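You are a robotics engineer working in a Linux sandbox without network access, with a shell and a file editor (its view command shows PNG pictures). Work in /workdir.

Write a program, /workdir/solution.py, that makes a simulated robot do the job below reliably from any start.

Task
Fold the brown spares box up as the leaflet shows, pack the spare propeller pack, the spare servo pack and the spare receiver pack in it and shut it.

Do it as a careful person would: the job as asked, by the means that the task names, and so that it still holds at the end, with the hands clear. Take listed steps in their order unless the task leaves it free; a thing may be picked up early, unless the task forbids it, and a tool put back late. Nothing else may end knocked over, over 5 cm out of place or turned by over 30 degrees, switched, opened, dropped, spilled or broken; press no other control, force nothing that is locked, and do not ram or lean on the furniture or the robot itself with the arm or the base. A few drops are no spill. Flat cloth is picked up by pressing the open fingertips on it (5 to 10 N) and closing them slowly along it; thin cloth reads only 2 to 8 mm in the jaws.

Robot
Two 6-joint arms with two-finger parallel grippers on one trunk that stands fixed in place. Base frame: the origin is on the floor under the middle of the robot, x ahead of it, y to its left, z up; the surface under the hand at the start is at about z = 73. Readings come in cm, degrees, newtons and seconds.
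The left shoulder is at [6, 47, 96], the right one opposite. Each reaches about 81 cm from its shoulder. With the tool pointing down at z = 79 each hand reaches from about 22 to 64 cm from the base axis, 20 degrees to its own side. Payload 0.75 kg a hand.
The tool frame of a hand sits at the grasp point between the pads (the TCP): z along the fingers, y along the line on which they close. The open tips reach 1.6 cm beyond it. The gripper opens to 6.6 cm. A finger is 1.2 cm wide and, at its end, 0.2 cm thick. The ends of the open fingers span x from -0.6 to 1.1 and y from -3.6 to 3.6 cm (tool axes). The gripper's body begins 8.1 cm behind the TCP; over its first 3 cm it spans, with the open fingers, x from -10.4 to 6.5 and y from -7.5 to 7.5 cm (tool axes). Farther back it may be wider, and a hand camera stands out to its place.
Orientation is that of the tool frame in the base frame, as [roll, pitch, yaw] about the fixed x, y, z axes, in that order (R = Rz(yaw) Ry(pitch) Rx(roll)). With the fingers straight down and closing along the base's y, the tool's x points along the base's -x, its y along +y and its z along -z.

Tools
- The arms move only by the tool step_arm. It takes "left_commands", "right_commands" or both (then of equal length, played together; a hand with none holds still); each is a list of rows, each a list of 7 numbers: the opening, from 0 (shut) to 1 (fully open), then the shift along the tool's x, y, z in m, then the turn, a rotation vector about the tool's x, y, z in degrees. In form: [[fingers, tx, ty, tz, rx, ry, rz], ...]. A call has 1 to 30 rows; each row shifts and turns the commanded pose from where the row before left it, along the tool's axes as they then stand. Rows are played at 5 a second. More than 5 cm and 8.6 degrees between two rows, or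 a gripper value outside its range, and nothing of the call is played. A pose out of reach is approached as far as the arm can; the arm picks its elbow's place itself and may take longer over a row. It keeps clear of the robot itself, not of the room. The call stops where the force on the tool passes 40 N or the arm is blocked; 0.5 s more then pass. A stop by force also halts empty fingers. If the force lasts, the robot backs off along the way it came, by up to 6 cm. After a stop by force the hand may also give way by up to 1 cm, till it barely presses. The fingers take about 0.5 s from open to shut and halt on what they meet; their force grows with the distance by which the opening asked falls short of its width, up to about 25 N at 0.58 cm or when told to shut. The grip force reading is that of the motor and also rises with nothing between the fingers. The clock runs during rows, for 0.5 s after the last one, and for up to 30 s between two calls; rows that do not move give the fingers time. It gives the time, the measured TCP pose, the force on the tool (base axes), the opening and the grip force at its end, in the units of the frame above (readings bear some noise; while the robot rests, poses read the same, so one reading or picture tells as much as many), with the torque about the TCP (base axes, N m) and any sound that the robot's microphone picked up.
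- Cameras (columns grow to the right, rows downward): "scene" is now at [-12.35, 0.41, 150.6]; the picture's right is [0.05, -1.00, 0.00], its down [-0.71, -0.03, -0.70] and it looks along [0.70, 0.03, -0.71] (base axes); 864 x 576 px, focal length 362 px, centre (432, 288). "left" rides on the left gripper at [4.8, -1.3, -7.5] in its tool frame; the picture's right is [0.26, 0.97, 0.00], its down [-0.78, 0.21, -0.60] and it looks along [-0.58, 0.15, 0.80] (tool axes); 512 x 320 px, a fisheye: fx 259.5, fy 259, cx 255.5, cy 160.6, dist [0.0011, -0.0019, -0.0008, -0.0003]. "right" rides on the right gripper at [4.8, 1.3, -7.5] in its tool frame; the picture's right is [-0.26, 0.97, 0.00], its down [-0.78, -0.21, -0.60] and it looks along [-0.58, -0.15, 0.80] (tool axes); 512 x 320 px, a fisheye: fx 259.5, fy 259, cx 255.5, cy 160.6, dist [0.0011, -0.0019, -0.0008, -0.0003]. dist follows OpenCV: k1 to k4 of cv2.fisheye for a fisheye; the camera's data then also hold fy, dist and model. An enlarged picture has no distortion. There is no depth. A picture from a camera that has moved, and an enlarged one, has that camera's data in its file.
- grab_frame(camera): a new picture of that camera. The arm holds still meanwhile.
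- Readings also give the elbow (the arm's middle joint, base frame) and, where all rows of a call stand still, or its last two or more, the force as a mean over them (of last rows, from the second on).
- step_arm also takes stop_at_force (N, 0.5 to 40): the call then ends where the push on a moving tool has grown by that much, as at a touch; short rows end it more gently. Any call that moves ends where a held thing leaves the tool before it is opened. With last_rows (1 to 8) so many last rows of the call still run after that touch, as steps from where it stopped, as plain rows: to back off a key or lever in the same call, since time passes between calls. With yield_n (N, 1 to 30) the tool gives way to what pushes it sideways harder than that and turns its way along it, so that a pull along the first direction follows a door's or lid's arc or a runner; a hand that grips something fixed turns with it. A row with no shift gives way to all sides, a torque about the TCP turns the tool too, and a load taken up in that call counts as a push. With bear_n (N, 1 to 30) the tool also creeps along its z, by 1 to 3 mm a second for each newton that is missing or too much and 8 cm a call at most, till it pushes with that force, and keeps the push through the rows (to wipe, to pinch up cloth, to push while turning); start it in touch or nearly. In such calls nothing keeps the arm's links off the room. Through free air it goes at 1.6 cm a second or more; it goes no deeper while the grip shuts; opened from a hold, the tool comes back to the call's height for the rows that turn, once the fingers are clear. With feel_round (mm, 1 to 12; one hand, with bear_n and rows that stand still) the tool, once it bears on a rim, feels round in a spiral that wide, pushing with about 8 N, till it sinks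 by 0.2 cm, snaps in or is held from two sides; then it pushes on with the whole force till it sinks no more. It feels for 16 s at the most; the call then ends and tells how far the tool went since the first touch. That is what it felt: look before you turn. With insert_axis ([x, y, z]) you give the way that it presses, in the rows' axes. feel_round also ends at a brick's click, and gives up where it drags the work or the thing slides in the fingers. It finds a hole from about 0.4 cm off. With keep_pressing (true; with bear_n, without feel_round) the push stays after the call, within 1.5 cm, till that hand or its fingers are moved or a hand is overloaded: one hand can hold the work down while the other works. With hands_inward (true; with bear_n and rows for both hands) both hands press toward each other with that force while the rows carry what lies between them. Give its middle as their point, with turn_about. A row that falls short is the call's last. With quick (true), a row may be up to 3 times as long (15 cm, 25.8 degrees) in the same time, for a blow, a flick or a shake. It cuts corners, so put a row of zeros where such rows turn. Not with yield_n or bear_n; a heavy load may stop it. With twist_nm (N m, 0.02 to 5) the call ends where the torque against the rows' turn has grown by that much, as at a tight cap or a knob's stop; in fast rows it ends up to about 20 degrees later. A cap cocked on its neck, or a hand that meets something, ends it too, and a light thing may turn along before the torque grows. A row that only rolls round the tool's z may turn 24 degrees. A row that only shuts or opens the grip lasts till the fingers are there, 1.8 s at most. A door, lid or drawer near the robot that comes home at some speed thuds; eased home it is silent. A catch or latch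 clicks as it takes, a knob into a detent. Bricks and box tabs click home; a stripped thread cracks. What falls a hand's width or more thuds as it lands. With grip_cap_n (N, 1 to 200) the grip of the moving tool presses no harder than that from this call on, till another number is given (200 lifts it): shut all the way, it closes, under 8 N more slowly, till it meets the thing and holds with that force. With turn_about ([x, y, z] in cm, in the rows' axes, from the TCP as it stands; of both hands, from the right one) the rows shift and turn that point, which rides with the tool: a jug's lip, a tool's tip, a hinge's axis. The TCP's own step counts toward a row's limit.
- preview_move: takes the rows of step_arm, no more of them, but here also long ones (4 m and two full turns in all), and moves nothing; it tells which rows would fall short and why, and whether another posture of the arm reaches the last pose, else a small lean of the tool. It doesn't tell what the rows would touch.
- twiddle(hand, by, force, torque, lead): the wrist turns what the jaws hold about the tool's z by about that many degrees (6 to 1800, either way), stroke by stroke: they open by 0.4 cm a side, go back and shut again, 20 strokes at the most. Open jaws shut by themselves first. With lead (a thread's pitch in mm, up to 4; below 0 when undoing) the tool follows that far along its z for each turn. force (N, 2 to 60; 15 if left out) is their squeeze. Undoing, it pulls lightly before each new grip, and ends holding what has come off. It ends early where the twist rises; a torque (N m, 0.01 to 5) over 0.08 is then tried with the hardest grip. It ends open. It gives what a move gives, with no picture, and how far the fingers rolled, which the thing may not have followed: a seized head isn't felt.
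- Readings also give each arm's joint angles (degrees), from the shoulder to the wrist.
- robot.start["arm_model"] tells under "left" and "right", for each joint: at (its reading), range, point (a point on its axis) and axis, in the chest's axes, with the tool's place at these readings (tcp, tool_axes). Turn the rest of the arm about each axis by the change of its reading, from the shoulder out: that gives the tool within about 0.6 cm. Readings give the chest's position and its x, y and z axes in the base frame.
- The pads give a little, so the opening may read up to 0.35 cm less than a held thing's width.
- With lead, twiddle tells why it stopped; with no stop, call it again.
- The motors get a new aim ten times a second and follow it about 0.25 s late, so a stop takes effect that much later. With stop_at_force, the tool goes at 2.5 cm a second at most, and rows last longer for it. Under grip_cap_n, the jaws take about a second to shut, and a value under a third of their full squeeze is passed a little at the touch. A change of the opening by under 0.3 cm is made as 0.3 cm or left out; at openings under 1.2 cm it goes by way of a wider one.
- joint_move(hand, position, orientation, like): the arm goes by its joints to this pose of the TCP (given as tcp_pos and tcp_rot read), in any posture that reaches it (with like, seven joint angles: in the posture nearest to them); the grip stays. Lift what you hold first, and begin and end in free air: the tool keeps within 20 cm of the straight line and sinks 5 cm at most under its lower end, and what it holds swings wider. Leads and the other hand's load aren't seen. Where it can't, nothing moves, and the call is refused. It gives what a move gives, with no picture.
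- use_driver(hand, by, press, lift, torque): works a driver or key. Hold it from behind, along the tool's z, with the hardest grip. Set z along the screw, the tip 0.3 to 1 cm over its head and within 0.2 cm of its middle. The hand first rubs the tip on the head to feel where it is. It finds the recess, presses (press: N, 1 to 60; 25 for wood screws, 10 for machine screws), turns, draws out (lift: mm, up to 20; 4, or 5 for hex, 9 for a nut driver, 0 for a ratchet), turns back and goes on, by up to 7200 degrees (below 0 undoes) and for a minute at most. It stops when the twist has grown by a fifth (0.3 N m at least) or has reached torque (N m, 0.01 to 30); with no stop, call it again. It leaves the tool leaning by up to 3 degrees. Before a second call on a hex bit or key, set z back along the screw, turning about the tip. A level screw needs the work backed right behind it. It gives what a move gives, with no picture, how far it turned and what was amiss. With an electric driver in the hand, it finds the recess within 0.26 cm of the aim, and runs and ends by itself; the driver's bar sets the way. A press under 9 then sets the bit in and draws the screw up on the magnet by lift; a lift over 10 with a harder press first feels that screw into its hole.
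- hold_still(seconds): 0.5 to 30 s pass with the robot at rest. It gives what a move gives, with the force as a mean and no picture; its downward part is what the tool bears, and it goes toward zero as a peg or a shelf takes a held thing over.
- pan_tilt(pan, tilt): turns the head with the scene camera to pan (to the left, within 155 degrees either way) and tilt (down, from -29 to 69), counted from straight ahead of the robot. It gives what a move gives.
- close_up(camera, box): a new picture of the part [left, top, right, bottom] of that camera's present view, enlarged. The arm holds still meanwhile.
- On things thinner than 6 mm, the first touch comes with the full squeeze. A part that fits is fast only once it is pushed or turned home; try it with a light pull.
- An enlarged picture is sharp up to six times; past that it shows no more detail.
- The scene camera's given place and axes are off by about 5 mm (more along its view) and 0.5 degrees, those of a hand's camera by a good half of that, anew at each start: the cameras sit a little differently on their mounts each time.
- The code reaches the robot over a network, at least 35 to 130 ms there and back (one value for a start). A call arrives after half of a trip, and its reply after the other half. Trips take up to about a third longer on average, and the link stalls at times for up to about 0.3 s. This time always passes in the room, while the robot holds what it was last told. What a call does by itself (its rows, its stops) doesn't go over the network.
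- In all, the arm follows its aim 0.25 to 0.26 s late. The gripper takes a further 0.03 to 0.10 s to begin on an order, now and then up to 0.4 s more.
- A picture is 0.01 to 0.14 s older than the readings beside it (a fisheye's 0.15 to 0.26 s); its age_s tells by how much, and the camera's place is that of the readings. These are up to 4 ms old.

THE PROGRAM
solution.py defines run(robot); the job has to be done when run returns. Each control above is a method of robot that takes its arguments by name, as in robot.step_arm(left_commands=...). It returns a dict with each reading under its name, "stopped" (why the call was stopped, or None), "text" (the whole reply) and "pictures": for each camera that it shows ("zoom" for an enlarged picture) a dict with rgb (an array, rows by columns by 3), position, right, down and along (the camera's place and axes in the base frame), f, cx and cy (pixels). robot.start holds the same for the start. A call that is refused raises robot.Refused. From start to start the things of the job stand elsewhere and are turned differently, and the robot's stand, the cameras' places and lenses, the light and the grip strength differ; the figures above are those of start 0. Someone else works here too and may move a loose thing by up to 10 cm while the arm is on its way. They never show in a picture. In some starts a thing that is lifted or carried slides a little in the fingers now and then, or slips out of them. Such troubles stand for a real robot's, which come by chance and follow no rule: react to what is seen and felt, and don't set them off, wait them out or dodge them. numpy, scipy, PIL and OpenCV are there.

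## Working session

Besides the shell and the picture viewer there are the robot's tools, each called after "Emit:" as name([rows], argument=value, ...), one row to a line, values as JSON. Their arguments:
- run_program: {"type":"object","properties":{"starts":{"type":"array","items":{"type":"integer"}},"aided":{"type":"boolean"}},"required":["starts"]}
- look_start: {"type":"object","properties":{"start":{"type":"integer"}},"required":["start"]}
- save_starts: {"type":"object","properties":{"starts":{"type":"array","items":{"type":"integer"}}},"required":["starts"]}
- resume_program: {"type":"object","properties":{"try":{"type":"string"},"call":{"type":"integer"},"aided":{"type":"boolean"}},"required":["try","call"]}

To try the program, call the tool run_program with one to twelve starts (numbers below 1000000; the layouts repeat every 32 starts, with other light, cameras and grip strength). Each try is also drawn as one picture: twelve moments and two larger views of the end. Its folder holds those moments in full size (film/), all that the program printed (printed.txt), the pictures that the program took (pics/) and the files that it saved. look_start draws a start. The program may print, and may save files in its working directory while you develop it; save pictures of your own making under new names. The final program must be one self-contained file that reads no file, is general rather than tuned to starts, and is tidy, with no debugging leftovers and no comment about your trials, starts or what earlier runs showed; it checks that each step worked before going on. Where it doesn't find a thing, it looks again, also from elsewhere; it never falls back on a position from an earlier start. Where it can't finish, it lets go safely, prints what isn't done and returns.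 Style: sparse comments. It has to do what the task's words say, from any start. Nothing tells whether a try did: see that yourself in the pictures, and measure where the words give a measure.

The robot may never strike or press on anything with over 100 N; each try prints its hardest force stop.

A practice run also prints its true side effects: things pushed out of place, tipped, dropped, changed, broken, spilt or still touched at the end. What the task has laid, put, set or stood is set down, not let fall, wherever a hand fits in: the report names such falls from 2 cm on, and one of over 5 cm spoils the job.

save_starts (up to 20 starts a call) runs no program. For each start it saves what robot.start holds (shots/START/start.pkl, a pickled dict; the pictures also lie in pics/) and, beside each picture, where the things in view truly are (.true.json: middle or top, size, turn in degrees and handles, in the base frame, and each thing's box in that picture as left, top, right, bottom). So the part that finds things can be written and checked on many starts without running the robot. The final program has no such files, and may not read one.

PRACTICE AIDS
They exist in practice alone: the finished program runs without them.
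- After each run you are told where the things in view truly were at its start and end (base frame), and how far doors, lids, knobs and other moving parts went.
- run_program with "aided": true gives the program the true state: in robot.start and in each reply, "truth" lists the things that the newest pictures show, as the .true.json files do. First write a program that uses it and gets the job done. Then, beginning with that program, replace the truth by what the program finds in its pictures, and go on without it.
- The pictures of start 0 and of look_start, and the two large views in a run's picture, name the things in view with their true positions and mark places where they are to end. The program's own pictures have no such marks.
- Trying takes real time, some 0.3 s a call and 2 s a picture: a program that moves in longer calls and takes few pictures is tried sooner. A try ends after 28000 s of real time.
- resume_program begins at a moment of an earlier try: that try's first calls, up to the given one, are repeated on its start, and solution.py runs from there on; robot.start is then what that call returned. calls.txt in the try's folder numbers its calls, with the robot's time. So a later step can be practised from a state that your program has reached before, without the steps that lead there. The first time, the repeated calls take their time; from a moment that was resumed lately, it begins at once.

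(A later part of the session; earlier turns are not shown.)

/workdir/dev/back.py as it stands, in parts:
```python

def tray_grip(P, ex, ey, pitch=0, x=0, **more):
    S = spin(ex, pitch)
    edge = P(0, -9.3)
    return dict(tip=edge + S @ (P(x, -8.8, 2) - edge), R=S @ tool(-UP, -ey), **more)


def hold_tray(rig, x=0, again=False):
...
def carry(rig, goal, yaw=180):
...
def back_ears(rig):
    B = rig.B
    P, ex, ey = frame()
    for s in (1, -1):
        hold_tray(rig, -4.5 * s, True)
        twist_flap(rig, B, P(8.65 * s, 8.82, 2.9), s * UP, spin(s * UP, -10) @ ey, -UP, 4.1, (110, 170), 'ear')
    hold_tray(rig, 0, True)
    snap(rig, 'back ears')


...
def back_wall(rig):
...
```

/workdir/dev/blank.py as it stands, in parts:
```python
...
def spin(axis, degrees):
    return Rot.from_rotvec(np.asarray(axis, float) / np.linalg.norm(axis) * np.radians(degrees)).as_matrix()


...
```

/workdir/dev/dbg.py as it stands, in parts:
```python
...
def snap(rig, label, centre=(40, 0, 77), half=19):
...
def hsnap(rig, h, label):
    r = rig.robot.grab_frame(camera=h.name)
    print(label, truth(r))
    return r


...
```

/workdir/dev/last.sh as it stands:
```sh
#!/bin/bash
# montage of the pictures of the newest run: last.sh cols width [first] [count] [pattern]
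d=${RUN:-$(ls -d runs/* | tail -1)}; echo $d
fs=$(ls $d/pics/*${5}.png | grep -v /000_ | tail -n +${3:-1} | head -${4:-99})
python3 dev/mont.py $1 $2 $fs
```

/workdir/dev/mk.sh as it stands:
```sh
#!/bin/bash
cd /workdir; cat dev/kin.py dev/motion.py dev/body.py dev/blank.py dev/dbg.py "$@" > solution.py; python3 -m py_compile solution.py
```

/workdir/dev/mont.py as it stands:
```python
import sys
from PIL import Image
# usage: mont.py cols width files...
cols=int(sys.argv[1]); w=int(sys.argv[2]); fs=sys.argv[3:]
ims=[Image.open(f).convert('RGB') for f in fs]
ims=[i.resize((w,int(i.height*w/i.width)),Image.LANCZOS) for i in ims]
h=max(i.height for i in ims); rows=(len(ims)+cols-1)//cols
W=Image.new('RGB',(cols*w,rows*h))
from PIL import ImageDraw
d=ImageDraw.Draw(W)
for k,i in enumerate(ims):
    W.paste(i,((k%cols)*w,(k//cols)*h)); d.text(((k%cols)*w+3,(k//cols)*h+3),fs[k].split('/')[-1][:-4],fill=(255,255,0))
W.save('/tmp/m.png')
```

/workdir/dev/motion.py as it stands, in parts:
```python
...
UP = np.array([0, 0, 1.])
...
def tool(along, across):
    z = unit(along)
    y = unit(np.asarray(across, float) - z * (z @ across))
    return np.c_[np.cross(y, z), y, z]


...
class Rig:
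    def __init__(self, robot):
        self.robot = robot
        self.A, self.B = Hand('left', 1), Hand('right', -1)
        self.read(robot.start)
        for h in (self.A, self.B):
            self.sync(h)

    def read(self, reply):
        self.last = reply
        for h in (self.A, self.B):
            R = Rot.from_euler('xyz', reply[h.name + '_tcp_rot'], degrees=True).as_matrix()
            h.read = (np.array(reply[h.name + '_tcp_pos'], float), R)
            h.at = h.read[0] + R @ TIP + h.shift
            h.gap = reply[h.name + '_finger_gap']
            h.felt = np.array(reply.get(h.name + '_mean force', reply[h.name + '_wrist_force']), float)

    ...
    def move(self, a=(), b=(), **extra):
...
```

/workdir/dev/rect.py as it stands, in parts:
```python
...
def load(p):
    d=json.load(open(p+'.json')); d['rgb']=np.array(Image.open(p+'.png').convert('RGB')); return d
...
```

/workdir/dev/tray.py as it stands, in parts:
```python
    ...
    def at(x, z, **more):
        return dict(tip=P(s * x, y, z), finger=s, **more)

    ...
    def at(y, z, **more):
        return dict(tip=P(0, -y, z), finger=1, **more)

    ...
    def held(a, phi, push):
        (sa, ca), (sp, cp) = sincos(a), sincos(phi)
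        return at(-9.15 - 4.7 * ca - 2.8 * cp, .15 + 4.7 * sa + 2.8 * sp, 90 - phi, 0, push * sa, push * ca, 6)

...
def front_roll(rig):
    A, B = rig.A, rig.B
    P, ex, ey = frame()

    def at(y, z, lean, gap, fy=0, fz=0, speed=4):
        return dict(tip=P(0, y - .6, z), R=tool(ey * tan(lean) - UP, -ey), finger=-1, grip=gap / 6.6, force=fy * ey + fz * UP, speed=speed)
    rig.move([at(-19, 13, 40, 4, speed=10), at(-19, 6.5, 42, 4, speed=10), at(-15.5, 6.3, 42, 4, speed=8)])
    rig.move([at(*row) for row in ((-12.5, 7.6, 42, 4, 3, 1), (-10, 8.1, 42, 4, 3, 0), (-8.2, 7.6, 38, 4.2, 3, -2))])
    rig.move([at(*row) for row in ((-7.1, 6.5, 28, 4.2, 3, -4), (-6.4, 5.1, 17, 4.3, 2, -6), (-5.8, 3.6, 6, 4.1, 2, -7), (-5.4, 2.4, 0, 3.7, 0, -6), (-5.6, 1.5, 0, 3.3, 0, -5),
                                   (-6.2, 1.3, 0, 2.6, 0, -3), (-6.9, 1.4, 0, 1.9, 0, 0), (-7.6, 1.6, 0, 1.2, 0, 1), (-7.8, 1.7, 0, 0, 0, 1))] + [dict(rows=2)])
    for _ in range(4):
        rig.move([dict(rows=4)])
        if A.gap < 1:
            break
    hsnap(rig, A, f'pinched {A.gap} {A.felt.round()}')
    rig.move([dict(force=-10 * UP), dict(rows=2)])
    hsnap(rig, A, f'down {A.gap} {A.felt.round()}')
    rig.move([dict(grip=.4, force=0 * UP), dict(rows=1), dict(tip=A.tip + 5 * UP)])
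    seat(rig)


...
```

View /tmp/m.png

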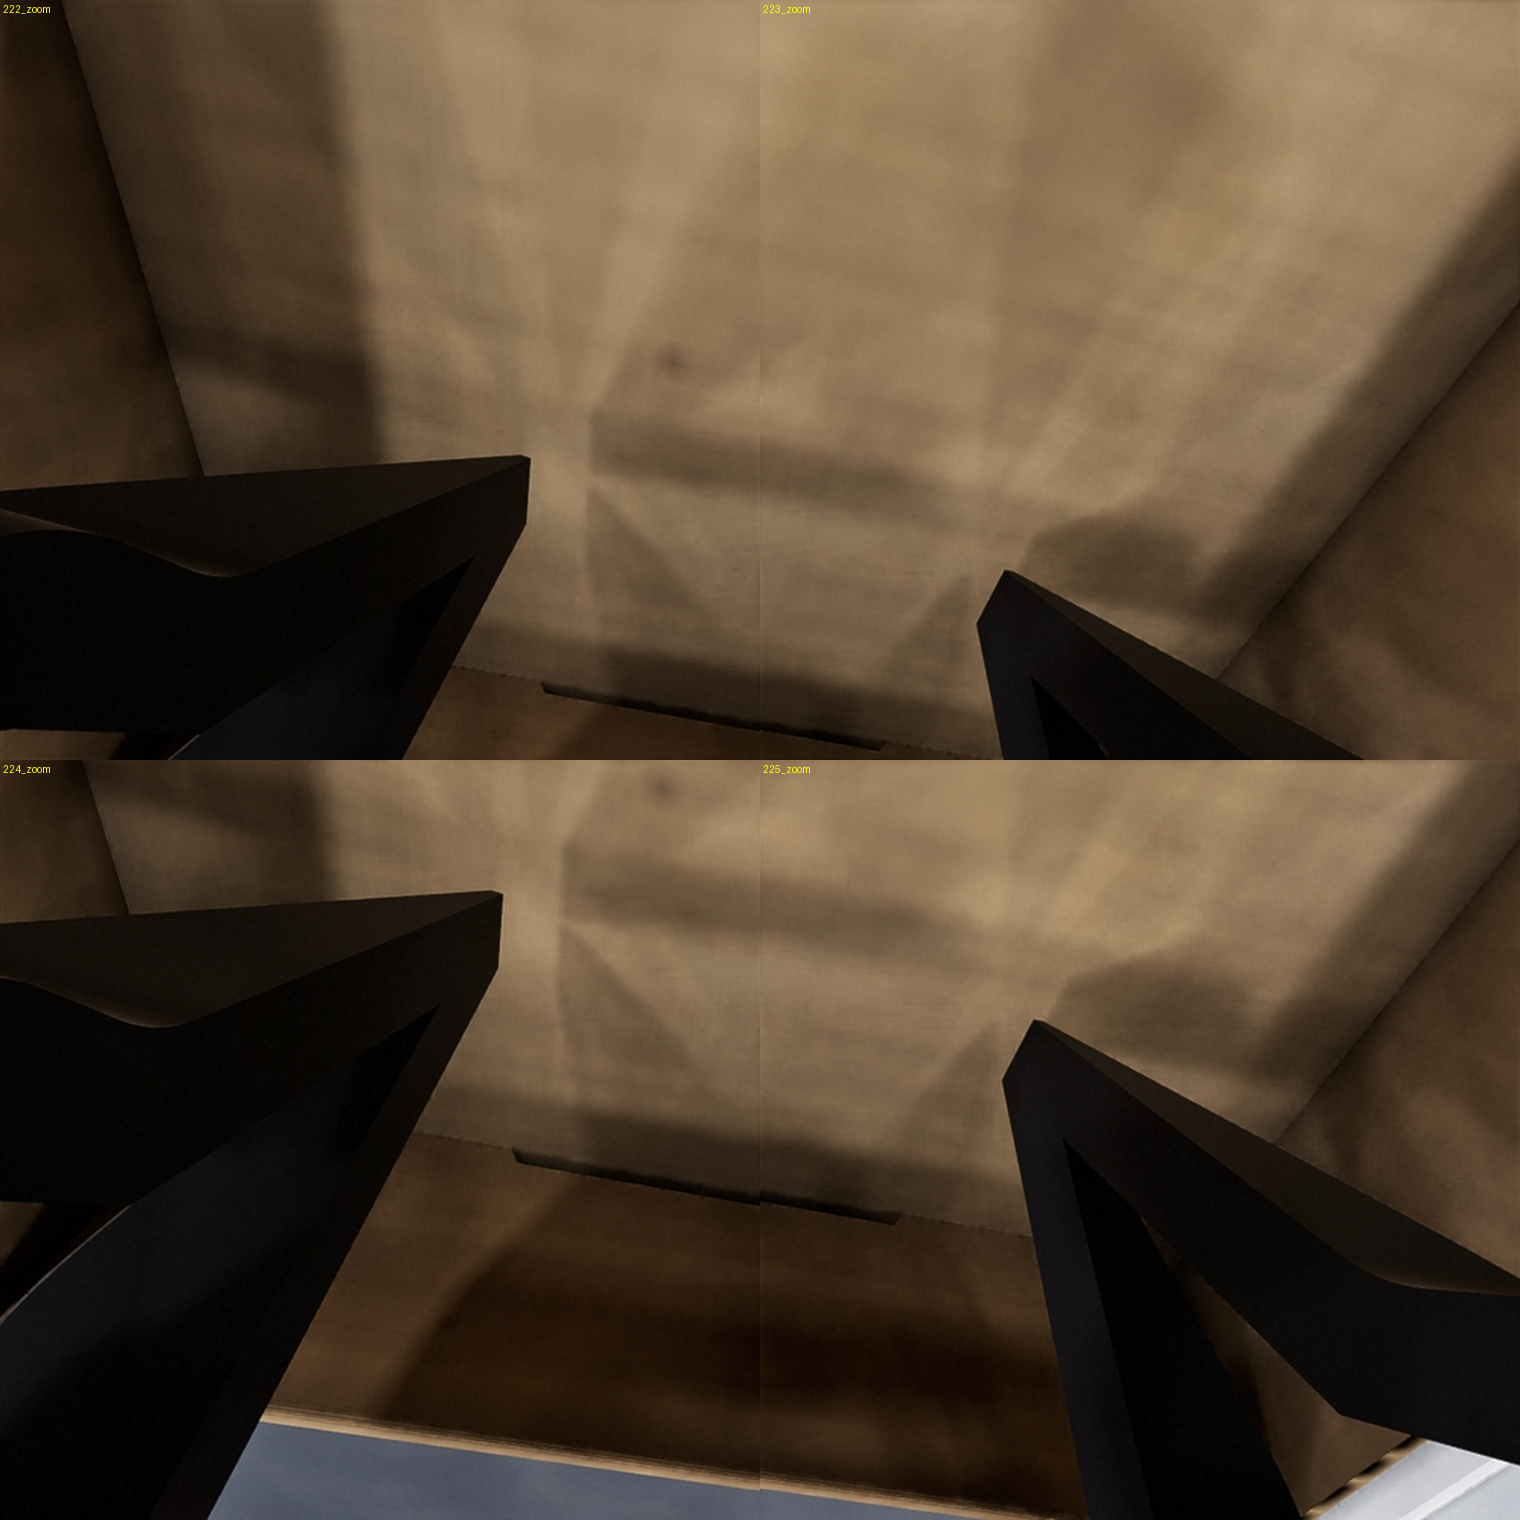

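```bash
cd /workdir && ls runs/039_start1/pics; python3 - <<'E'
from PIL import Image
import glob
fs=sorted(glob.glob('runs/039_start1/pics/*_zoom.png'))
a=Image.open(fs[-2]); print(a.size)
w,h=a.size
l=Image.open(sorted(glob.glob('runs/039_start1/pics/*_left.png'))[-1])
o=Image.new('RGB',(1500,750))
o.paste(a.crop((int(w*.25),int(h*.2),int(w*.6),int(h*.2+w*.35))).resize((750,750),Image.LANCZOS),(0,0))
o.paste(l.crop((180,20,380,220)).resize((750,750),Image.LANCZOS),(750,0))
o.save('/tmp/m.png')
E
```

```text
201_scene.json
201_scene.png
202_zoom.json
202_zoom.png
204_left.json
204_left.png
206_left.json
206_left.png
208_left.json
208_left.png
210_left.json
210_left.png
211_zoom.json
211_zoom.png
214_zoom.json
214_zoom.png
(864, 576)
```

View /tmp/m.png

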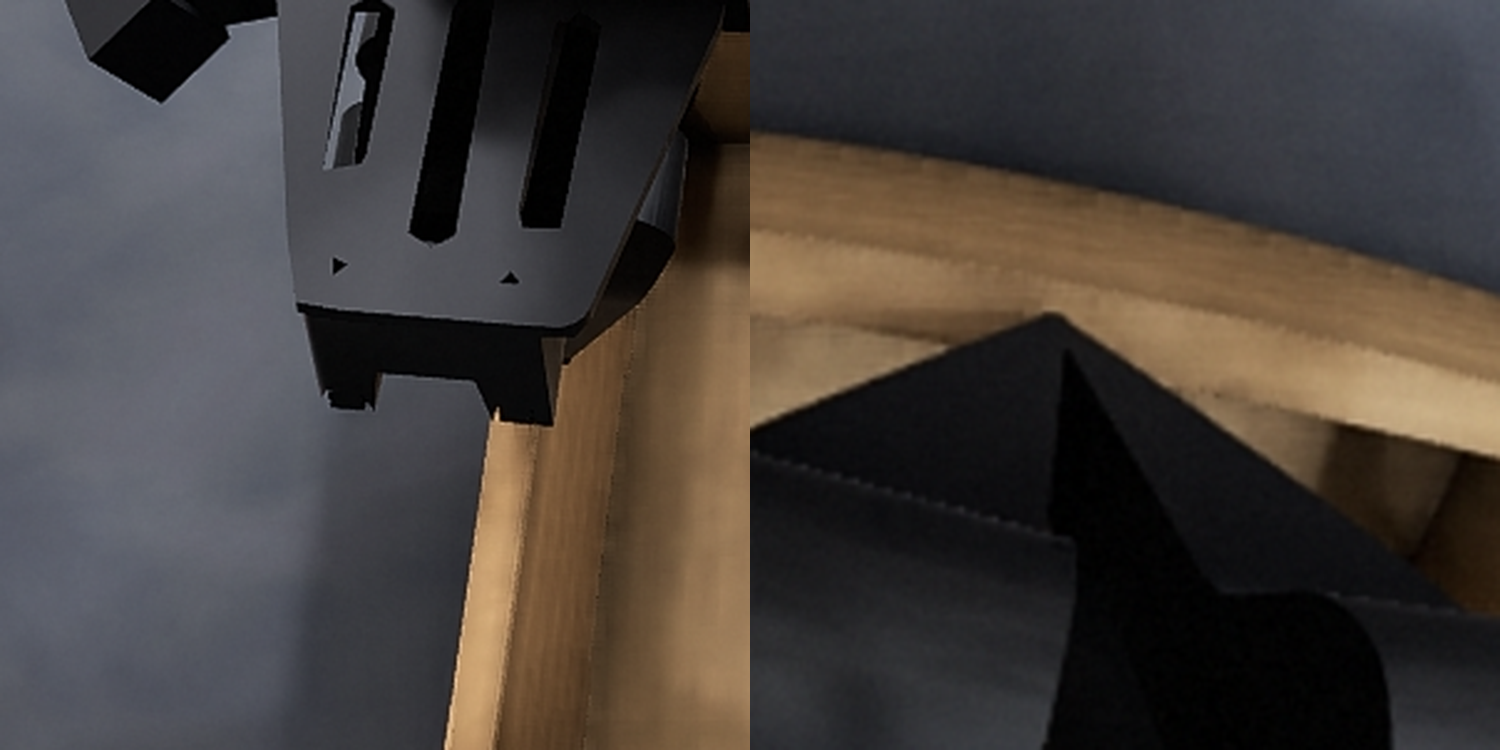

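```bash
cd /workdir && python3 - <<'E'
import json,numpy as np,collections
D=collections.defaultdict(list)
for k in range(32):
    T={t['name']:t for t in json.load(open(f'shots/{k}/pics/000_scene.true.json'))['things']}
    b=T['brown spares box']; a=np.radians(b['yaw']); R=np.array([[np.cos(a),np.sin(a)],[-np.sin(a),np.cos(a)]])
    for n,t in T.items():
        if n.startswith('brown spares box ') and 'pivot' in t:
            for key in ('centre','pivot'):
                D[n[17:],key].append(R@(np.array(t[key][:2])-b['centre'][:2]))
            if 'handles' in t: D[n[17:],'handle'].append(R@(np.array(t['handles'][0][:2])-b['centre'][:2]))
for k,v in sorted(D.items()): print(k,len(v),np.mean(v,0).round(2))
E
grep -h "push za" runs/03*/printed.txt | head
```

```text
('back wall', 'centre') 32 [-0.02 11.54]
('back wall', 'pivot') 32 [-0.03  9.17]
('front wall', 'centre') 30 [ 1.000e-02 -1.152e+01]
('front wall', 'pivot') 30 [ 0.01 -9.15]
('inner wall', 'centre') 28 [  0.03 -16.84]
('inner wall', 'handle') 28 [  0.03 -18.36]
('inner wall', 'pivot') 28 [  0.02 -14.53]
('left back ear', 'centre') 17 [-11.02  11.46]
('left back ear', 'handle') 17 [-10.08  13.45]
('left back ear', 'pivot') 17 [-11.1    8.81]
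('left front ear', 'centre') 19 [-10.98 -11.76]
('left front ear', 'handle') 19 [-10.01 -14.04]
('left front ear', 'pivot') 19 [-11.05  -8.84]
('left lid wing', 'centre') 12 [-10.09  22.83]
('left lid wing', 'handle') 12 [-11.34  23.9 ]
('left lid wing', 'pivot') 12 [-8.25 22.53]
('left side', 'centre') 13 [-11.04   0.02]
('left side', 'pivot') 13 [-8.65  0.  ]
('lid', 'centre') 31 [-0.05 22.53]
('lid', 'pivot') 31 [-0.03 13.88]
('lid flap', 'centre') 17 [-0.07 33.08]
('lid flap', 'handle') 17 [-0.06 34.28]
('lid flap', 'pivot') 17 [-0.06 31.17]
('right back ear', 'centre') 32 [10.97 11.5 ]
('right back ear', 'handle') 32 [10.55 13.5 ]
('right back ear', 'pivot') 32 [11.06  8.84]
('right front ear', 'centre') 28 [ 11.01 -11.72]
('right front ear', 'handle') 28 [ 10.59 -14.  ]
('right front ear', 'pivot') 28 [11.08 -8.79]
('right lid wing', 'centre') 32 [ 9.99 22.88]
('right lid wing', 'handle') 32 [11.26 23.93]
('right lid wing', 'pivot') 32 [ 8.17 22.56]
('right side', 'centre') 29 [11.02  0.03]
('right side', 'pivot') 29 [8.64 0.03]
('wall top', 'centre') 30 [ 1.000e-02 -1.421e+01]
('wall top', 'pivot') 30 [  0.02 -13.85]
push za=0.12 F=[-5.0, 19.0, 11.0] y=19.21 z=-0.00 box 39.1,6.1,-179 rs=86 ls=87 rfe=91 lfe=90 rbe=-11 lbe=-13
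```

```bash
cd /workdir && sed -n 148,158p runs/038_start1/calls.txt; cat > dev/r.py <<'E'

def run(robot):
    rig = Rig(robot)
    A, B = rig.A, rig.B
    A.grip = B.grip = 0
    def say(label):
        hsnap(rig, A, f"{label} gap {A.gap} grip {rig.last['left_gripper_force']} F {A.felt.round()} z {A.at[2]-73:.2f}")
    say('start')
    still = [0] * 6
    for g in (1.1, 1.0, 0.9):
        rig.read(robot.step_arm(left_commands=[[g / 6.6] + still] * 4))
        say(f'asked {g}')
    rig.read(robot.step_arm(left_commands=[[1.5 / 6.6] + still] * 3))
    rig.read(robot.step_arm(left_commands=[[0] + still] * 10, grip_cap_n=9))
    say('cap 9')
    for k in range(6):
        rig.read(robot.step_arm(left_commands=[[0, 0, 0, .003, 0, 0, 0]] * 2 + [[0] + still] * 2))
        say(f'down')
        if A.felt[2] > 26: break
    rig.read(robot.step_arm(left_commands=[[.4] + still] * 3 + [[.4, 0, 0, -.03, 0, 0, 0]] * 3))
    say('free')
E
dev/mk.sh dev/tray.py dev/back.py dev/r.py
```

```text
148 214.8 s grab_frame
149 214.9 s close_up
150 217.3 s step_arm
151 220.3 s step_arm
152 224.1 s step_arm
153 225.4 s step_arm
154 226.8 s step_arm
155 228.2 s step_arm
156 228.3 s grab_frame
157 230.1 s step_arm
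158 230.1 s grab_frame
```

Emit:
resume_program(try="038_start1", call=154, aided=true)

```text
start 1: the program ran to its end; ended at 246 s after 24 calls; force stops 0; side effects: spares box is still touched; picture: runs/042_start1/film.png
truly, at the start (base frame, cm): brown spares box middle [43.8, 7.8, 73.1], turned -174.0 degrees; spare propeller pack middle [42.7, -34.8, 73.9], turned -165.0 degrees; brown spares box inside top [43.8, 7.6, 73.3], turned -174.0 degrees; spare servo pack middle [37.0, 32.9, 74.0], turned 39.0 degrees; spare receiver pack middle [47.3, 41.4, 74.0], turned 45.0 degrees; brown spares box inner wall middle [42.1, 24.6, 73.1], turned to 0.0 degrees (shut 90.0, open 0.0); brown spares box wall top middle [42.4, 22.0, 73.1], turned to -0.0 degrees (shut 90.0, open 0.0); brown spares box front wall middle [42.6, 19.3, 73.1], turned to -0.0 degrees (shut 90.0, open 0.0); brown spares box left front ear middle [53.6, 20.6, 73.1], turned to -0.0 degrees (shut 90.0, open 0.0); brown spares box right front ear middle [31.7, 18.4, 73.1], turned to -0.0 degrees (shut 90.0, open 0.0); brown spares box right back ear middle [34.0, -4.7, 73.1], turned to 0.0 degrees (shut 90.0, open 0.0); brown spares box left side middle [54.8, 8.9, 73.1], turned to 0.0 degrees (shut 90.0, open 0.0); brown spares box right side middle [32.8, 6.7, 73.1], turned to 0.0 degrees (shut 90.0, open 0.0); brown spares box right lid wing middle [36.1, -15.9, 73.1], turned to 0.0 degrees (shut 90.0, open 0.0); brown spares box back wall middle [44.9, -3.7, 73.1], turned to -0.0 degrees (shut 90.0, open 0.0); brown spares box lid middle [46.0, -14.6, 73.1], turned to 0.0 degrees (shut 90.0, open 0.0)
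truly, at the end (base frame, cm): brown spares box middle [39.7, 6.0, 73.1], turned 179.0 degrees; spare propeller pack middle [42.7, -34.8, 73.9], turned -165.0 degrees; brown spares box inside top [39.7, 5.8, 73.3], turned 179.0 degrees; spare servo pack middle [37.0, 32.9, 74.0], turned 39.0 degrees; spare receiver pack middle [47.3, 41.4, 74.0], turned 45.0 degrees; brown spares box inner wall middle [39.9, 15.7, 78.3], turned to 59.3 degrees (shut 90.0, open 0.0); brown spares box wall top middle [39.9, 17.9, 77.2], turned to 49.8 degrees (shut 90.0, open 0.0); brown spares box back wall middle [39.5, -5.6, 73.1], turned to 0.1 degrees (shut 90.0, open 0.0); brown spares box front wall middle [39.9, 16.6, 75.0], turned to 52.3 degrees (shut 90.0, open 0.0); brown spares box right front ear middle [34.0, 14.9, 75.7], turned to 89.1 degrees (shut 90.0, open 0.0); brown spares box right side middle [30.9, 6.1, 75.5], turned to 86.2 degrees (shut 90.0, open 0.0); brown spares box right back ear middle [30.2, -5.3, 75.5], turned to -10.8 degrees (shut 90.0, open 0.0); brown spares box left side middle [48.5, 5.8, 75.5], turned to 87.2 degrees (shut 90.0, open 0.0); brown spares box left back ear middle [48.9, -5.6, 75.5], turned to -13.3 degrees (shut 90.0, open 0.0); brown spares box lid middle [39.3, -16.6, 73.2], turned to -0.1 degrees (shut 90.0, open 0.0); brown spares box right lid wing middle [29.2, -16.7, 73.2], turned to 0.5 degrees (shut 90.0, open 0.0)
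truly, parts that move: brown spares box inner wall turns from 90 (shut) to 0 (open) degrees: 0 at the start, 0 to 109.2 on the way, 59.3 at the end; brown spares box wall top turns from 90 (shut) to 0 (open) degrees: -0 at the start, -0 to 83 on the way, 49.8 at the end; brown spares box front wall turns from 90 (shut) to 0 (open) degrees: -0 at the start, -0 to 90.6 on the way, 52.3 at the end; brown spares box left front ear turns from 90 (shut) to 0 (open) degrees: -0 at the start, -0 to 91.2 on the way, 89.2 at the end; brown spares box right front ear turns from 90 (shut) to 0 (open) degrees: -0 at the start, -0 to 91.4 on the way, 89.1 at the end; brown spares box right back ear turns from 90 (shut) to 0 (open) degrees: 0 at the start, -10.8 to 0 on the way, -10.8 at the end; brown spares box left side turns from 90 (shut) to 0 (open) degrees: 0 at the start, 0 to 88.9 on the way, 87.2 at the end; brown spares box right side turns from 90 (shut) to 0 (open) degrees: 0 at the start, 0 to 88.8 on the way, 86.2 at the end
start gap 1.78 grip 22.6 F [-2.  3.  0.] z 2.01 box 39.7,6.0,179 rs=89 ls=89 rfe=91 lfe=91 fw=90 top=80 iw=84 rbe=-11 lbe=-13
asked 1.1 gap 1.32 grip 16.4 F [-2.  3.  1.] z 2.04 box 39.8,5.9,178 top=70 iw=102
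asked 1.0 gap 1.21 grip 16.8 F [-3.  4.  0.] z 2.05 box 39.8,5.9,178 iw=105
asked 0.9 gap 1.01 grip 9.7 F [-1.  4. -0.] z 2.07 box 39.8,5.9,178 iw=109
cap 9 gap 1.41 grip 7.1 F [-1.  3. -0.] z 2.06 box 39.8,5.9,178 top=72 iw=100
down gap 1.41 grip 7.4 F [-5.  7.  8.] z 2.05 box 39.8,5.9,178 
down gap 1.43 grip 8.4 F [-6.  9. 13.] z 1.79 box 39.8,5.9,178 
down gap 1.47 grip 9.8 F [-6.  8. 15.] z 1.39 box 39.8,5.9,178 
down gap 1.54 grip 9.7 F [-6.  8. 16.] z 0.83 box 39.8,5.9,178 top=70
down gap 1.54 grip 9.6 F [-7.  9. 18.] z 0.40 box 39.8,5.9,178 iw=102
down gap 1.54 grip 9.4 F [-8. 10. 25.] z 0.39 box 39.8,5.9,178 
free gap 2.64 grip 0.0 F [ 0.  0. -2.] z 6.35 box 39.7,6.0,179 rs=86 ls=87 rfe=89 lfe=89 fw=52 top=50 iw=59
```

```bash
cd /workdir && cat > dev/r.py <<'E'

def run(robot):
    rig = Rig(robot)
    A, B = rig.A, rig.B
    A.grip = B.grip = 0
    def say(label):
        hsnap(rig, A, f"{label} gap {A.gap} grip {rig.last['left_gripper_force']} F {A.felt.round()} z {A.at[2]-73:.2f}")
    say('start')
    still = [0] * 6
    rig.read(robot.step_arm(left_commands=[[0] + still] * 4, grip_cap_n=7))
    say('cap 7')
    for k in range(6):
        rig.read(robot.step_arm(left_commands=[[0, 0, 0, .003, 0, 0, 0]] * 2 + [[0] + still] * 2))
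        say(f'down')
        if A.felt[2] > 26 or A.at[2] < 74: break
    rig.read(robot.step_arm(left_commands=[[.4] + still] * 3))
    say('open')
    rig.read(robot.step_arm(left_commands=[[.4, 0, 0, -.03, 0, 0, 0]] * 3))
    say('free')
E
dev/mk.sh dev/tray.py dev/back.py dev/r.py
```

```text
(no output)
```

Emit:
resume_program(try="038_start1", call=155, aided=true)

```text
start 1: the program ran to its end; ended at 239 s after 15 calls; force stops 0; side effects: spares box is still touched; picture: runs/043_start1/film.png
truly, at the start (base frame, cm): brown spares box middle [43.8, 7.8, 73.1], turned -174.0 degrees; spare propeller pack middle [42.7, -34.8, 73.9], turned -165.0 degrees; brown spares box inside top [43.8, 7.6, 73.3], turned -174.0 degrees; spare servo pack middle [37.0, 32.9, 74.0], turned 39.0 degrees; spare receiver pack middle [47.3, 41.4, 74.0], turned 45.0 degrees; brown spares box inner wall middle [42.1, 24.6, 73.1], turned to 0.0 degrees (shut 90.0, open 0.0); brown spares box wall top middle [42.4, 22.0, 73.1], turned to -0.0 degrees (shut 90.0, open 0.0); brown spares box front wall middle [42.6, 19.3, 73.1], turned to -0.0 degrees (shut 90.0, open 0.0); brown spares box left front ear middle [53.6, 20.6, 73.1], turned to -0.0 degrees (shut 90.0, open 0.0); brown spares box right front ear middle [31.7, 18.4, 73.1], turned to -0.0 degrees (shut 90.0, open 0.0); brown spares box right back ear middle [34.0, -4.7, 73.1], turned to 0.0 degrees (shut 90.0, open 0.0); brown spares box left side middle [54.8, 8.9, 73.1], turned to 0.0 degrees (shut 90.0, open 0.0); brown spares box right side middle [32.8, 6.7, 73.1], turned to 0.0 degrees (shut 90.0, open 0.0); brown spares box right lid wing middle [36.1, -15.9, 73.1], turned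 to 0.0 degrees (shut 90.0, open 0.0); brown spares box back wall middle [44.9, -3.7, 73.1], turned to -0.0 degrees (shut 90.0, open 0.0); brown spares box lid middle [46.0, -14.6, 73.1], turned to 0.0 degrees (shut 90.0, open 0.0)
truly, at the end (base frame, cm): brown spares box middle [39.9, 5.8, 73.1], turned 177.0 degrees; spare propeller pack middle [42.7, -34.8, 73.9], turned -165.0 degrees; brown spares box inside top [39.9, 5.6, 73.3], turned 177.0 degrees; spare servo pack middle [37.0, 32.9, 74.0], turned 39.0 degrees; spare receiver pack middle [47.3, 41.4, 74.0], turned 45.0 degrees; brown spares box wall top middle [40.3, 14.7, 77.9], turned to 80.0 degrees (shut 90.0, open 0.0); brown spares box back wall middle [39.4, -5.7, 73.1], turned to 0.1 degrees (shut 90.0, open 0.0); brown spares box inner wall middle [40.3, 14.3, 75.7], turned to 99.0 degrees (shut 90.0, open 0.0); brown spares box front wall middle [40.3, 15.0, 75.5], turned to 89.5 degrees (shut 90.0, open 0.0); brown spares box right front ear middle [34.5, 14.9, 75.6], turned to 89.6 degrees (shut 90.0, open 0.0); brown spares box right side middle [31.2, 6.2, 75.5], turned to 88.9 degrees (shut 90.0, open 0.0); brown spares box right back ear middle [30.2, -5.2, 75.5], turned to -10.8 degrees (shut 90.0, open 0.0); brown spares box left side middle [48.6, 5.4, 75.5], turned to 88.9 degrees (shut 90.0, open 0.0); brown spares box left back ear middle [48.7, -6.0, 75.5], turned to -13.3 degrees (shut 90.0, open 0.0); brown spares box lid middle [38.9, -16.7, 73.2], turned to -0.1 degrees (shut 90.0, open 0.0); brown spares box right lid wing middle [28.9, -16.6, 73.2], turned to 0.5 degrees (shut 90.0, open 0.0)
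truly, parts that move: brown spares box inner wall turns from 90 (shut) to 0 (open) degrees: 0 at the start, 0 to 110.9 on the way, 99 at the end; brown spares box wall top turns from 90 (shut) to 0 (open) degrees: -0 at the start, -0 to 80.7 on the way, 80 at the end; brown spares box front wall turns from 90 (shut) to 0 (open) degrees: -0 at the start, -0 to 90.5 on the way, 89.5 at the end; brown spares box left front ear turns from 90 (shut) to 0 (open) degrees: -0 at the start, -0 to -0 on the way, -0 at the end; brown spares box right front ear turns from 90 (shut) to 0 (open) degrees: -0 at the start, -0 to 91.2 on the way, 89.6 at the end; brown spares box right back ear turns from 90 (shut) to 0 (open) degrees: 0 at the start, -10.8 to 0 on the way, -10.8 at the end; brown spares box left side turns from 90 (shut) to 0 (open) degrees: 0 at the start, 0 to 88.9 on the way, 88.9 at the end; brown spares box right side turns from 90 (shut) to 0 (open) degrees: 0 at the start, 0 to 88.9 on the way, 88.9 at the end
start gap 0.88 grip 21.1 F [-2.  4.  2.] z 2.05 box 39.8,5.9,178 rs=89 ls=89 fw=90 top=69 iw=111 rbe=-11 lbe=-13
cap 7 gap 0.88 grip 21.1 F [-2.  4. -0.] z 2.05 box 39.8,5.9,178 
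down gap 0.88 grip 21.0 F [-5.  7.  7.] z 2.04 box 39.8,5.9,178 
down gap 0.88 grip 21.2 F [-6.  9. 15.] z 2.01 box 39.9,5.9,178 
down gap 0.88 grip 21.2 F [-9. 12. 23.] z 1.99 box 39.9,5.8,178 top=72 iw=108
  >> heard: click, click
down gap 0.95 grip 4.1 F [-5.  9. 14.] z 0.40 box 39.9,5.8,177 top=81 iw=100
open gap 2.57 grip 0.2 F [-2.  6.  8.] z 0.45 box 39.9,5.8,177 
free gap 2.64 grip 0.1 F [ 0.  1. -3.] z 7.49 box 39.9,5.8,177 rfe=90
```

```bash
cd /workdir
python3 - <<'E'
s=open('dev/tray.py').read()
i=s.index("    rig.move([dict(force=-10 * UP), dict(rows=2)])\n    hsnap(rig, A, f'down")
s=s[:i]+"""    rig.clicks = 0
    for f in (16, 20, 23, 26, 26, 28):
        rig.move([dict(force=-f * UP), dict(rows=3)])
        hsnap(rig, A, f'down {A.gap} {A.felt.round()} z={A.at[2] - 73:.2f}')
        if rig.clicks:
            break
    rig.move([dict(grip=.4, force=0 * UP), dict(rows=2), dict(tip=A.tip + 6 * UP)], [dict(rows=4), dict(force=0 * UP), dict(tip=B.tip + 9 * UP + 3 * ey)])
    snap(rig, 'rolled')
"""
open('dev/tray.py','w').write(s)
s=open('dev/motion.py').read()
s=s.replace("""        self.last = reply
""","""        self.last = reply
        self.clicks += reply['text'].count('click')
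""").replace("""        self.robot = robot
""","""        self.robot, self.clicks = robot, 0
""")
open('dev/motion.py','w').write(s)
E
cat > dev/r.py <<'E'

def run(robot):
    rig = Rig(robot)
    snap(rig, 'start')
    rig.move([], [dict(tip=rig.B.tip + 10 * UP + [0, -8, 0])])
    hold_tray(rig)
    carry(rig, (37, 4))
    back_ears(rig)
E
dev/mk.sh dev/tray.py dev/back.py dev/r.py; tail -2 runs/043_start1/calls.txt; python3 dev/dry.py 37,4,180 'hold_tray(rig);back_ears(rig);back_wall(rig)'
```

```text
169 238.7 s step_arm
170 238.8 s grab_frame
j A q1<31 q3 0>0 q4 60..60 q5 -48..-48 | d 9.1 plat 16.7 low 17.0 far 44
m A q1<38 q3 0>0 q4 50..60 q5 -48..-48 | d 9.1 plat 16.7 low 10.0 far 46
m A q1<39 q3 0>0 q4 50..60 q5 -48..-44 | d 11.1 plat 16.7 low 10.0 far 49
m A q1<43 q3 0>0 q4 55..60 q5 -44..-44 | d 12.7 plat 19.2 low 10.0 far 50
j B q1<25 q3 0>0 q4 58..58 q5 160..160 | d 12.7 plat 5.6 low 17.9 far 32
m B q1<33 q3 0>0 q4 47..58 q5 160..160 | d 11.9 plat 5.6 low 10.9 far 33
m B q1<44 q3 0>0 q4 48..58 q5 48..154 | d 4.5 plat 6.1 low 10.9 far 41
m B q1<47 q3 0>0 q4 58..61 q5 -7..43 | d 0.4 plat 7.7 low 10.9 far 41
m B q1<47 q3 0>0 q4 57..66 q5 -3..58 | d 0.2 plat 8.1 low 10.9 far 41
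m A q1<43 q3 0>0 q4 52..60 q5 -52..-44 | d 2.7 plat 12.1 low 10.0 far 50
m A q1<34 q3 0>0 q4 46..52 q5 -52..-52 | d 2.7 plat 12.1 low 10.0 far 41
j B q1<49 q3 0>0 q4 77..77 q5 -56..-56 | d 8.8 plat 19.4 low 17.9 far 50
m B q1<54 q3 0>0 q4 68..77 q5 -56..-56 | d 7.1 plat 17.5 low 10.9 far 52
m B q1<55 q3 0>0 q4 64..69 q5 -50..60 | d 4.9 plat 16.0 low 10.9 far 51
m B q1<68 q3 0>0 q4 69..82 q5 66..120 | d 4.1 plat 11.6 low 10.9 far 50
m B q1<66 q3 0>0 q4 67..80 q5 50..116 | d 4.0 plat 12.0 low 10.9 far 50
m A q1<34 q3 0>0 q4 46..55 q5 -52..-48 | d 2.7 plat 12.1 low 10.0 far 45
m A q1<38 q3 0>0 q4 50..55 q5 -48..-48 | d 2.7 plat 16.6 low 10.0 far 46
m A q1<38 q3 0>-26 q4 32..50 q5 -48..-20 | d 5.4 plat 16.6 low 8.2 far 46
j B q1<27 q3 73>73 q4 80..80 q5 -65..-65 | d 41.2 plat 16.7 low 9.2 far 45
m B q1<30 q3 73>83 q4 75..80 q5 -67..-65 | d 35.6 plat 16.6 low 7.5 far 46
m A q1<38 q3 -22>0 q4 34..50 q5 -48..-24 B q1<27 q3 82>33 q4 49..73 q5 -65..14 | d 22.8 plat 16.6 low 8.4 far 46
m A q1<38 q3 0>0 q4 50..50 q5 -48..-48 B q1<35 q3 27>0 q4 54..92 q5 21..53 | d 9.5 plat 16.7 low 10.0 far 46
m A q1<38 q3 0>0 q4 50..50 q5 -48..-48 B q1<35 q3 0>43 q4 50..92 q5 -5..53 | d 9.5 plat 16.7 low 10.0 far 46
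```

```bash
cd /workdir && python3 - <<'E'
s=open('dev/back.py').read()
s=s.replace("""def tray_grip(P, ex, ey, pitch=0, x=0, **more):
    S = spin(ex, pitch)
    edge = P(0, -9.3)
    return dict(tip=edge + S @ (P(x, -8.8, 2) - edge), R=S @ tool(-UP, -ey), **more)""","""def tray_grip(P, ex, ey, pitch=0, x=0, **more):
    S = spin(ex, pitch)
    edge = P(0, -9.3 if pitch > 0 else 9.3)
    return dict(tip=edge + S @ (P(x, -8.8, 2) - edge), R=S @ tool(-UP - ex * x * .05, -ey), **more)""")
s=s.replace("hold_tray(rig, -4.5 * s, True)","hold_tray(rig, -5.5 if s > 0 else 3, True)")
s=s.replace("-UP, 4.1, (110, 170), 'ear')","-UP, 4.2, (110, 170), 'ear')")
open('dev/back.py','w').write(s)
E
cat > dev/r.py <<'E'

def run(robot):
    rig = Rig(robot)
    snap(rig, 'start')
    rig.move([], [dict(tip=rig.B.tip + 10 * UP + [0, -8, 0])])
    hold_tray(rig)
    carry(rig, (37, 4))
    back_ears(rig)
    back_wall(rig)
E
dev/mk.sh dev/tray.py dev/back.py dev/r.py; python3 dev/dry.py 37,4,180 'hold_tray(rig);back_ears(rig)'
```

```text
j A q1<31 q3 0>0 q4 60..60 q5 -48..-48 | d 9.1 plat 16.7 low 17.0 far 44
m A q1<38 q3 0>0 q4 50..60 q5 -48..-48 | d 9.1 plat 16.7 low 10.0 far 46
m A q1<50 q3 0>-10 q4 50..80 q5 -48..-36 | d 12.4 plat 16.7 low 10.0 far 54
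m A q1<53 q3 -10>-10 q4 76..80 q5 -36..-35 | d 16.7 plat 18.6 low 9.7 far 55
j B q1<25 q3 0>0 q4 58..58 q5 160..160 | d 15.9 plat 5.6 low 17.9 far 32
m B q1<33 q3 0>0 q4 47..58 q5 160..160 | d 14.6 plat 5.5 low 10.9 far 33
m B q1<44 q3 0>0 q4 48..58 q5 48..154 | d 5.1 plat 6.1 low 10.9 far 41
m B q1<47 q3 0>0 q4 58..61 q5 -7..42 | d 2.9 plat 7.7 low 10.9 far 41
m B q1<47 q3 0>0 q4 57..66 q5 -3..58 | d 2.7 plat 8.1 low 10.9 far 41
m A q1<53 q3 -10>10 q4 45..80 q5 -60..-35 | d 2.7 plat 12.1 low 9.7 far 55
m A q1<33 q3 10>11 q4 40..45 q5 -62..-60 | d 2.7 plat 12.1 low 9.0 far 41
j B q1<49 q3 0>0 q4 77..77 q5 -56..-56 | d 8.7 plat 19.4 low 17.9 far 50
m B q1<54 q3 0>0 q4 68..77 q5 -56..-56 | d 7.3 plat 17.5 low 10.9 far 52
m B q1<55 q3 0>0 q4 64..68 q5 -50..60 | d 4.9 plat 16.1 low 10.9 far 51
m B q1<68 q3 0>0 q4 69..82 q5 66..120 | d 4.1 plat 11.5 low 10.9 far 50
m B q1<67 q3 0>0 q4 67..80 q5 50..116 | d 4.0 plat 11.9 low 10.9 far 50
m A q1<34 q3 11>0 q4 40..55 q5 -62..-48 | d 2.7 plat 12.1 low 9.0 far 45
m A q1<38 q3 0>0 q4 50..55 q5 -48..-48 | d 2.7 plat 16.6 low 10.0 far 46
```

Emit:
resume_program(try="043_start1", call=169, aided=true)

```text
start 1: the program crashed; ended at 295 s after 24 calls; force stops 0; side effects: spares box front is still touched; spares box inner is still touched; spares box left back ear is still touched; picture: runs/044_start1/film.png
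truly, at the start (base frame, cm): brown spares box middle [43.8, 7.8, 73.1], turned -174.0 degrees; spare propeller pack middle [42.7, -34.8, 73.9], turned -165.0 degrees; brown spares box inside top [43.8, 7.6, 73.3], turned -174.0 degrees; spare servo pack middle [37.0, 32.9, 74.0], turned 39.0 degrees; spare receiver pack middle [47.3, 41.4, 74.0], turned 45.0 degrees; brown spares box inner wall middle [42.1, 24.6, 73.1], turned to 0.0 degrees (shut 90.0, open 0.0); brown spares box wall top middle [42.4, 22.0, 73.1], turned to -0.0 degrees (shut 90.0, open 0.0); brown spares box front wall middle [42.6, 19.3, 73.1], turned to -0.0 degrees (shut 90.0, open 0.0); brown spares box left front ear middle [53.6, 20.6, 73.1], turned to -0.0 degrees (shut 90.0, open 0.0); brown spares box right front ear middle [31.7, 18.4, 73.1], turned to -0.0 degrees (shut 90.0, open 0.0); brown spares box right back ear middle [34.0, -4.7, 73.1], turned to 0.0 degrees (shut 90.0, open 0.0); brown spares box left side middle [54.8, 8.9, 73.1], turned to 0.0 degrees (shut 90.0, open 0.0); brown spares box right side middle [32.8, 6.7, 73.1], turned to 0.0 degrees (shut 90.0, open 0.0); brown spares box right lid wing middle [36.1, -15.9, 73.1], turned to 0.0 degrees (shut 90.0, open 0.0); brown spares box back wall middle [44.9, -3.7, 73.1], turned to -0.0 degrees (shut 90.0, open 0.0); brown spares box lid middle [46.0, -14.6, 73.1], turned to 0.0 degrees (shut 90.0, open 0.0)
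truly, at the end (base frame, cm): brown spares box middle [38.1, 3.9, 73.2], turned 176.0 degrees; spare propeller pack middle [42.7, -34.8, 73.9], turned -165.0 degrees; brown spares box inside top [38.1, 3.7, 73.4], turned 176.0 degrees; spare servo pack middle [37.0, 32.9, 74.0], turned 39.0 degrees; spare receiver pack middle [47.3, 41.4, 74.0], turned 45.0 degrees; brown spares box left back ear middle [43.6, -4.7, 75.6], turned to 101.3 degrees (shut 90.0, open 0.0); brown spares box right front ear middle [33.0, 13.1, 75.5], turned to 90.0 degrees (shut 90.0, open 0.0); brown spares box inner wall middle [38.7, 12.4, 75.6], turned to 101.0 degrees (shut 90.0, open 0.0); brown spares box front wall middle [38.7, 13.0, 75.5], turned to 90.5 degrees (shut 90.0, open 0.0); brown spares box wall top middle [38.7, 12.7, 77.9], turned to 79.4 degrees (shut 90.0, open 0.0); brown spares box back wall middle [37.4, -7.6, 73.3], turned to -0.8 degrees (shut 90.0, open 0.0); brown spares box left side middle [46.7, 3.4, 75.6], turned to 91.1 degrees (shut 90.0, open 0.0); brown spares box left front ear middle [44.4, 12.4, 75.4], turned to 89.9 degrees (shut 90.0, open 0.0); brown spares box right side middle [29.5, 4.5, 75.6], turned to 89.9 degrees (shut 90.0, open 0.0); brown spares box right back ear middle [31.6, -4.5, 75.7], turned to 90.0 degrees (shut 90.0, open 0.0); brown spares box lid middle [36.7, -18.6, 73.2], turned to -0.1 degrees (shut 90.0, open 0.0)
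truly, parts that move: brown spares box inner wall turns from 90 (shut) to 0 (open) degrees: 0 at the start, 0 to 110.9 on the way, 101 at the end; brown spares box wall top turns from 90 (shut) to 0 (open) degrees: -0 at the start, -0 to 80.7 on the way, 79.4 at the end; brown spares box front wall turns from 90 (shut) to 0 (open) degrees: -0 at the start, -0 to 90.5 on the way, 90.5 at the end; brown spares box left front ear turns from 90 (shut) to 0 (open) degrees: -0 at the start, -0 to 89.9 on the way, 89.9 at the end; brown spares box right front ear turns from 90 (shut) to 0 (open) degrees: -0 at the start, -0 to 91.2 on the way, 90 at the end; brown spares box right back ear turns from 90 (shut) to 0 (open) degrees: 0 at the start, -11.5 to 157.2 on the way, 90 at the end; brown spares box left side turns from 90 (shut) to 0 (open) degrees: 0 at the start, 0 to 91.1 on the way, 91.1 at the end; brown spares box right side turns from 90 (shut) to 0 (open) degrees: 0 at the start, 0 to 90.1 on the way, 89.9 at the end
start box 39.9,5.8,177 rs=89 ls=89 rfe=90 fw=90 top=80 iw=99 rbe=-11 lbe=-13
tray gap 0.9
carried box 38.5,4.2,177 
tray gap 0.92
ear 110 F [-2. -4.  1.] box 38.3,4.4,177 rbe=97
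ear 170 F [-1. -1.  0.] box 38.2,4.0,178 rbe=157
ear free box 38.1,4.2,177 rbe=90
tray gap 0.88
ear 110 F [ -7. -10.   2.] box 38.1,3.9,176 t1 ls=91 lfe=90 iw=101 lbe=101
Traceback (most recent call last):
  File "solution.py", line 692, in run
    back_ears(rig)
    ~~~~~~~~~^^^^^
  File "solution.py", line 639, in back_ears
    twist_flap(rig, B, P(8.65 * s, 8.82, 2.9), s * UP, spin(s * UP, -10) @ ey, -UP, 4.2, (110, 170), 'ear')
    ~~~~~~~~~~^^^^^^^^^^^^^^^^^^^^^^^^^^^^^^^^^^^^^^^^^^^^^^^^^^^^^^^^^^^^^^^^^^^^^^^^^^^^^^^^^^^^^^^^^^^^^
  File "solution.py", line 499, in twist_flap
    rig.go(h, [pose(a, 0, flip) for a in np.linspace(done, goal, 2 + int((goal - done) / 13))[1:]] + [dict(rows=1)])
    ~~~~~~^^^^^^^^^^^^^^^^^^^^^^^^^^^^^^^^^^^^^^^^^^^^^^^^^^^^^^^^^^^^^^^^^^^^^^^^^^^^^^^^^^^^^^^^^^^^^^^^^^^^^^^^^^
  File "solution.py", line 233, in go
    self.move(*((path, other) if h is self.A else (other, path)), **extra)
    ~~~~~~~~~^^^^^^^^^^^^^^^^^^^^^^^^^^^^^^^^^^^^^^^^^^^^^^^^^^^^^^^^^^^^^
  File "solution.py", line 205, in move
    poses = {h: h.rows(path) for h, path in ((self.A, a), (self.B, b)) if len(path) or h.force.any()}
                ~~~~~~^^^^^^
  File "solution.py", line 146, in rows
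    out.append((g0 + (grip - g0) * s, *self.command(q, f0 + (force - f0) * s)))
                                       ~~~~~~~~~~~~^^^^^^^^^^^^^^^^^^^^^^^^^^
  File "solution.py", line 127, in command
    raise Stuck(f'the {self.name} arm is at the end of a joint {np.degrees(qc).round()}')
<run_path>.Stuck: the right arm is at the end of a joint [ 49.  73.  18.   0.  88. 122.]
```

```bash
cd /workdir && python3 - <<'E'
import pickle,numpy as np
from scipy.spatial.transform import Rotation as Rot
L=pickle.load(open(f'runs/044_start1/log.pkl','rb'))
for e in L[:8]:
    a=e['left']; R=a['read'][1]; print(np.round(a['aim'],2), np.round(a['read'][0]+R@[.25,0,1.6],2), Rot.from_matrix(R).as_euler('xyz',degrees=True).round(1), a['felt'])
E
dev/last.sh 3 500 1 9 zoom
```

```text
[39.39 14.7  80.5 ] [39.37 14.67 80.57] [179.2  -0.9 179. ] [-0.3  0.1 -3.6]
[40.36 14.59 82.  ] [39.74 14.71 81.14] [179.2  -0.9 177. ] [-0.1 -0.2 -3.2]
[40.36 14.59 75.  ] [40.25 14.43 75.08] [-1.799e+02  1.000e-01  1.770e+02] [0.4 0.2 6.4]
[37.  12.8 75. ] [37.3  13.17 75.03] [ 180.     0.  -179.7] [2.03 0.02 8.09]
[44.45 12.7  79.  ] [44.42 12.88 78.64] [179.8 -15.6 177.6] [-6.5  5.3  0. ]
[44.45 12.7  75.  ] [44.34 12.87 74.45] [179.8 -15.9 177.3] [0.9 0.  1.9]
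[44.45 12.7  75.  ] [44.34 12.87 74.44] [179.9 -15.9 177.3] [-0.1 -1.1  4.2]
[44.45 12.7  75.  ] [44.48 13.08 74.44] [179.7 -15.8 177.5] [ 0.84 -0.31  3.87]
runs/044_start1
```

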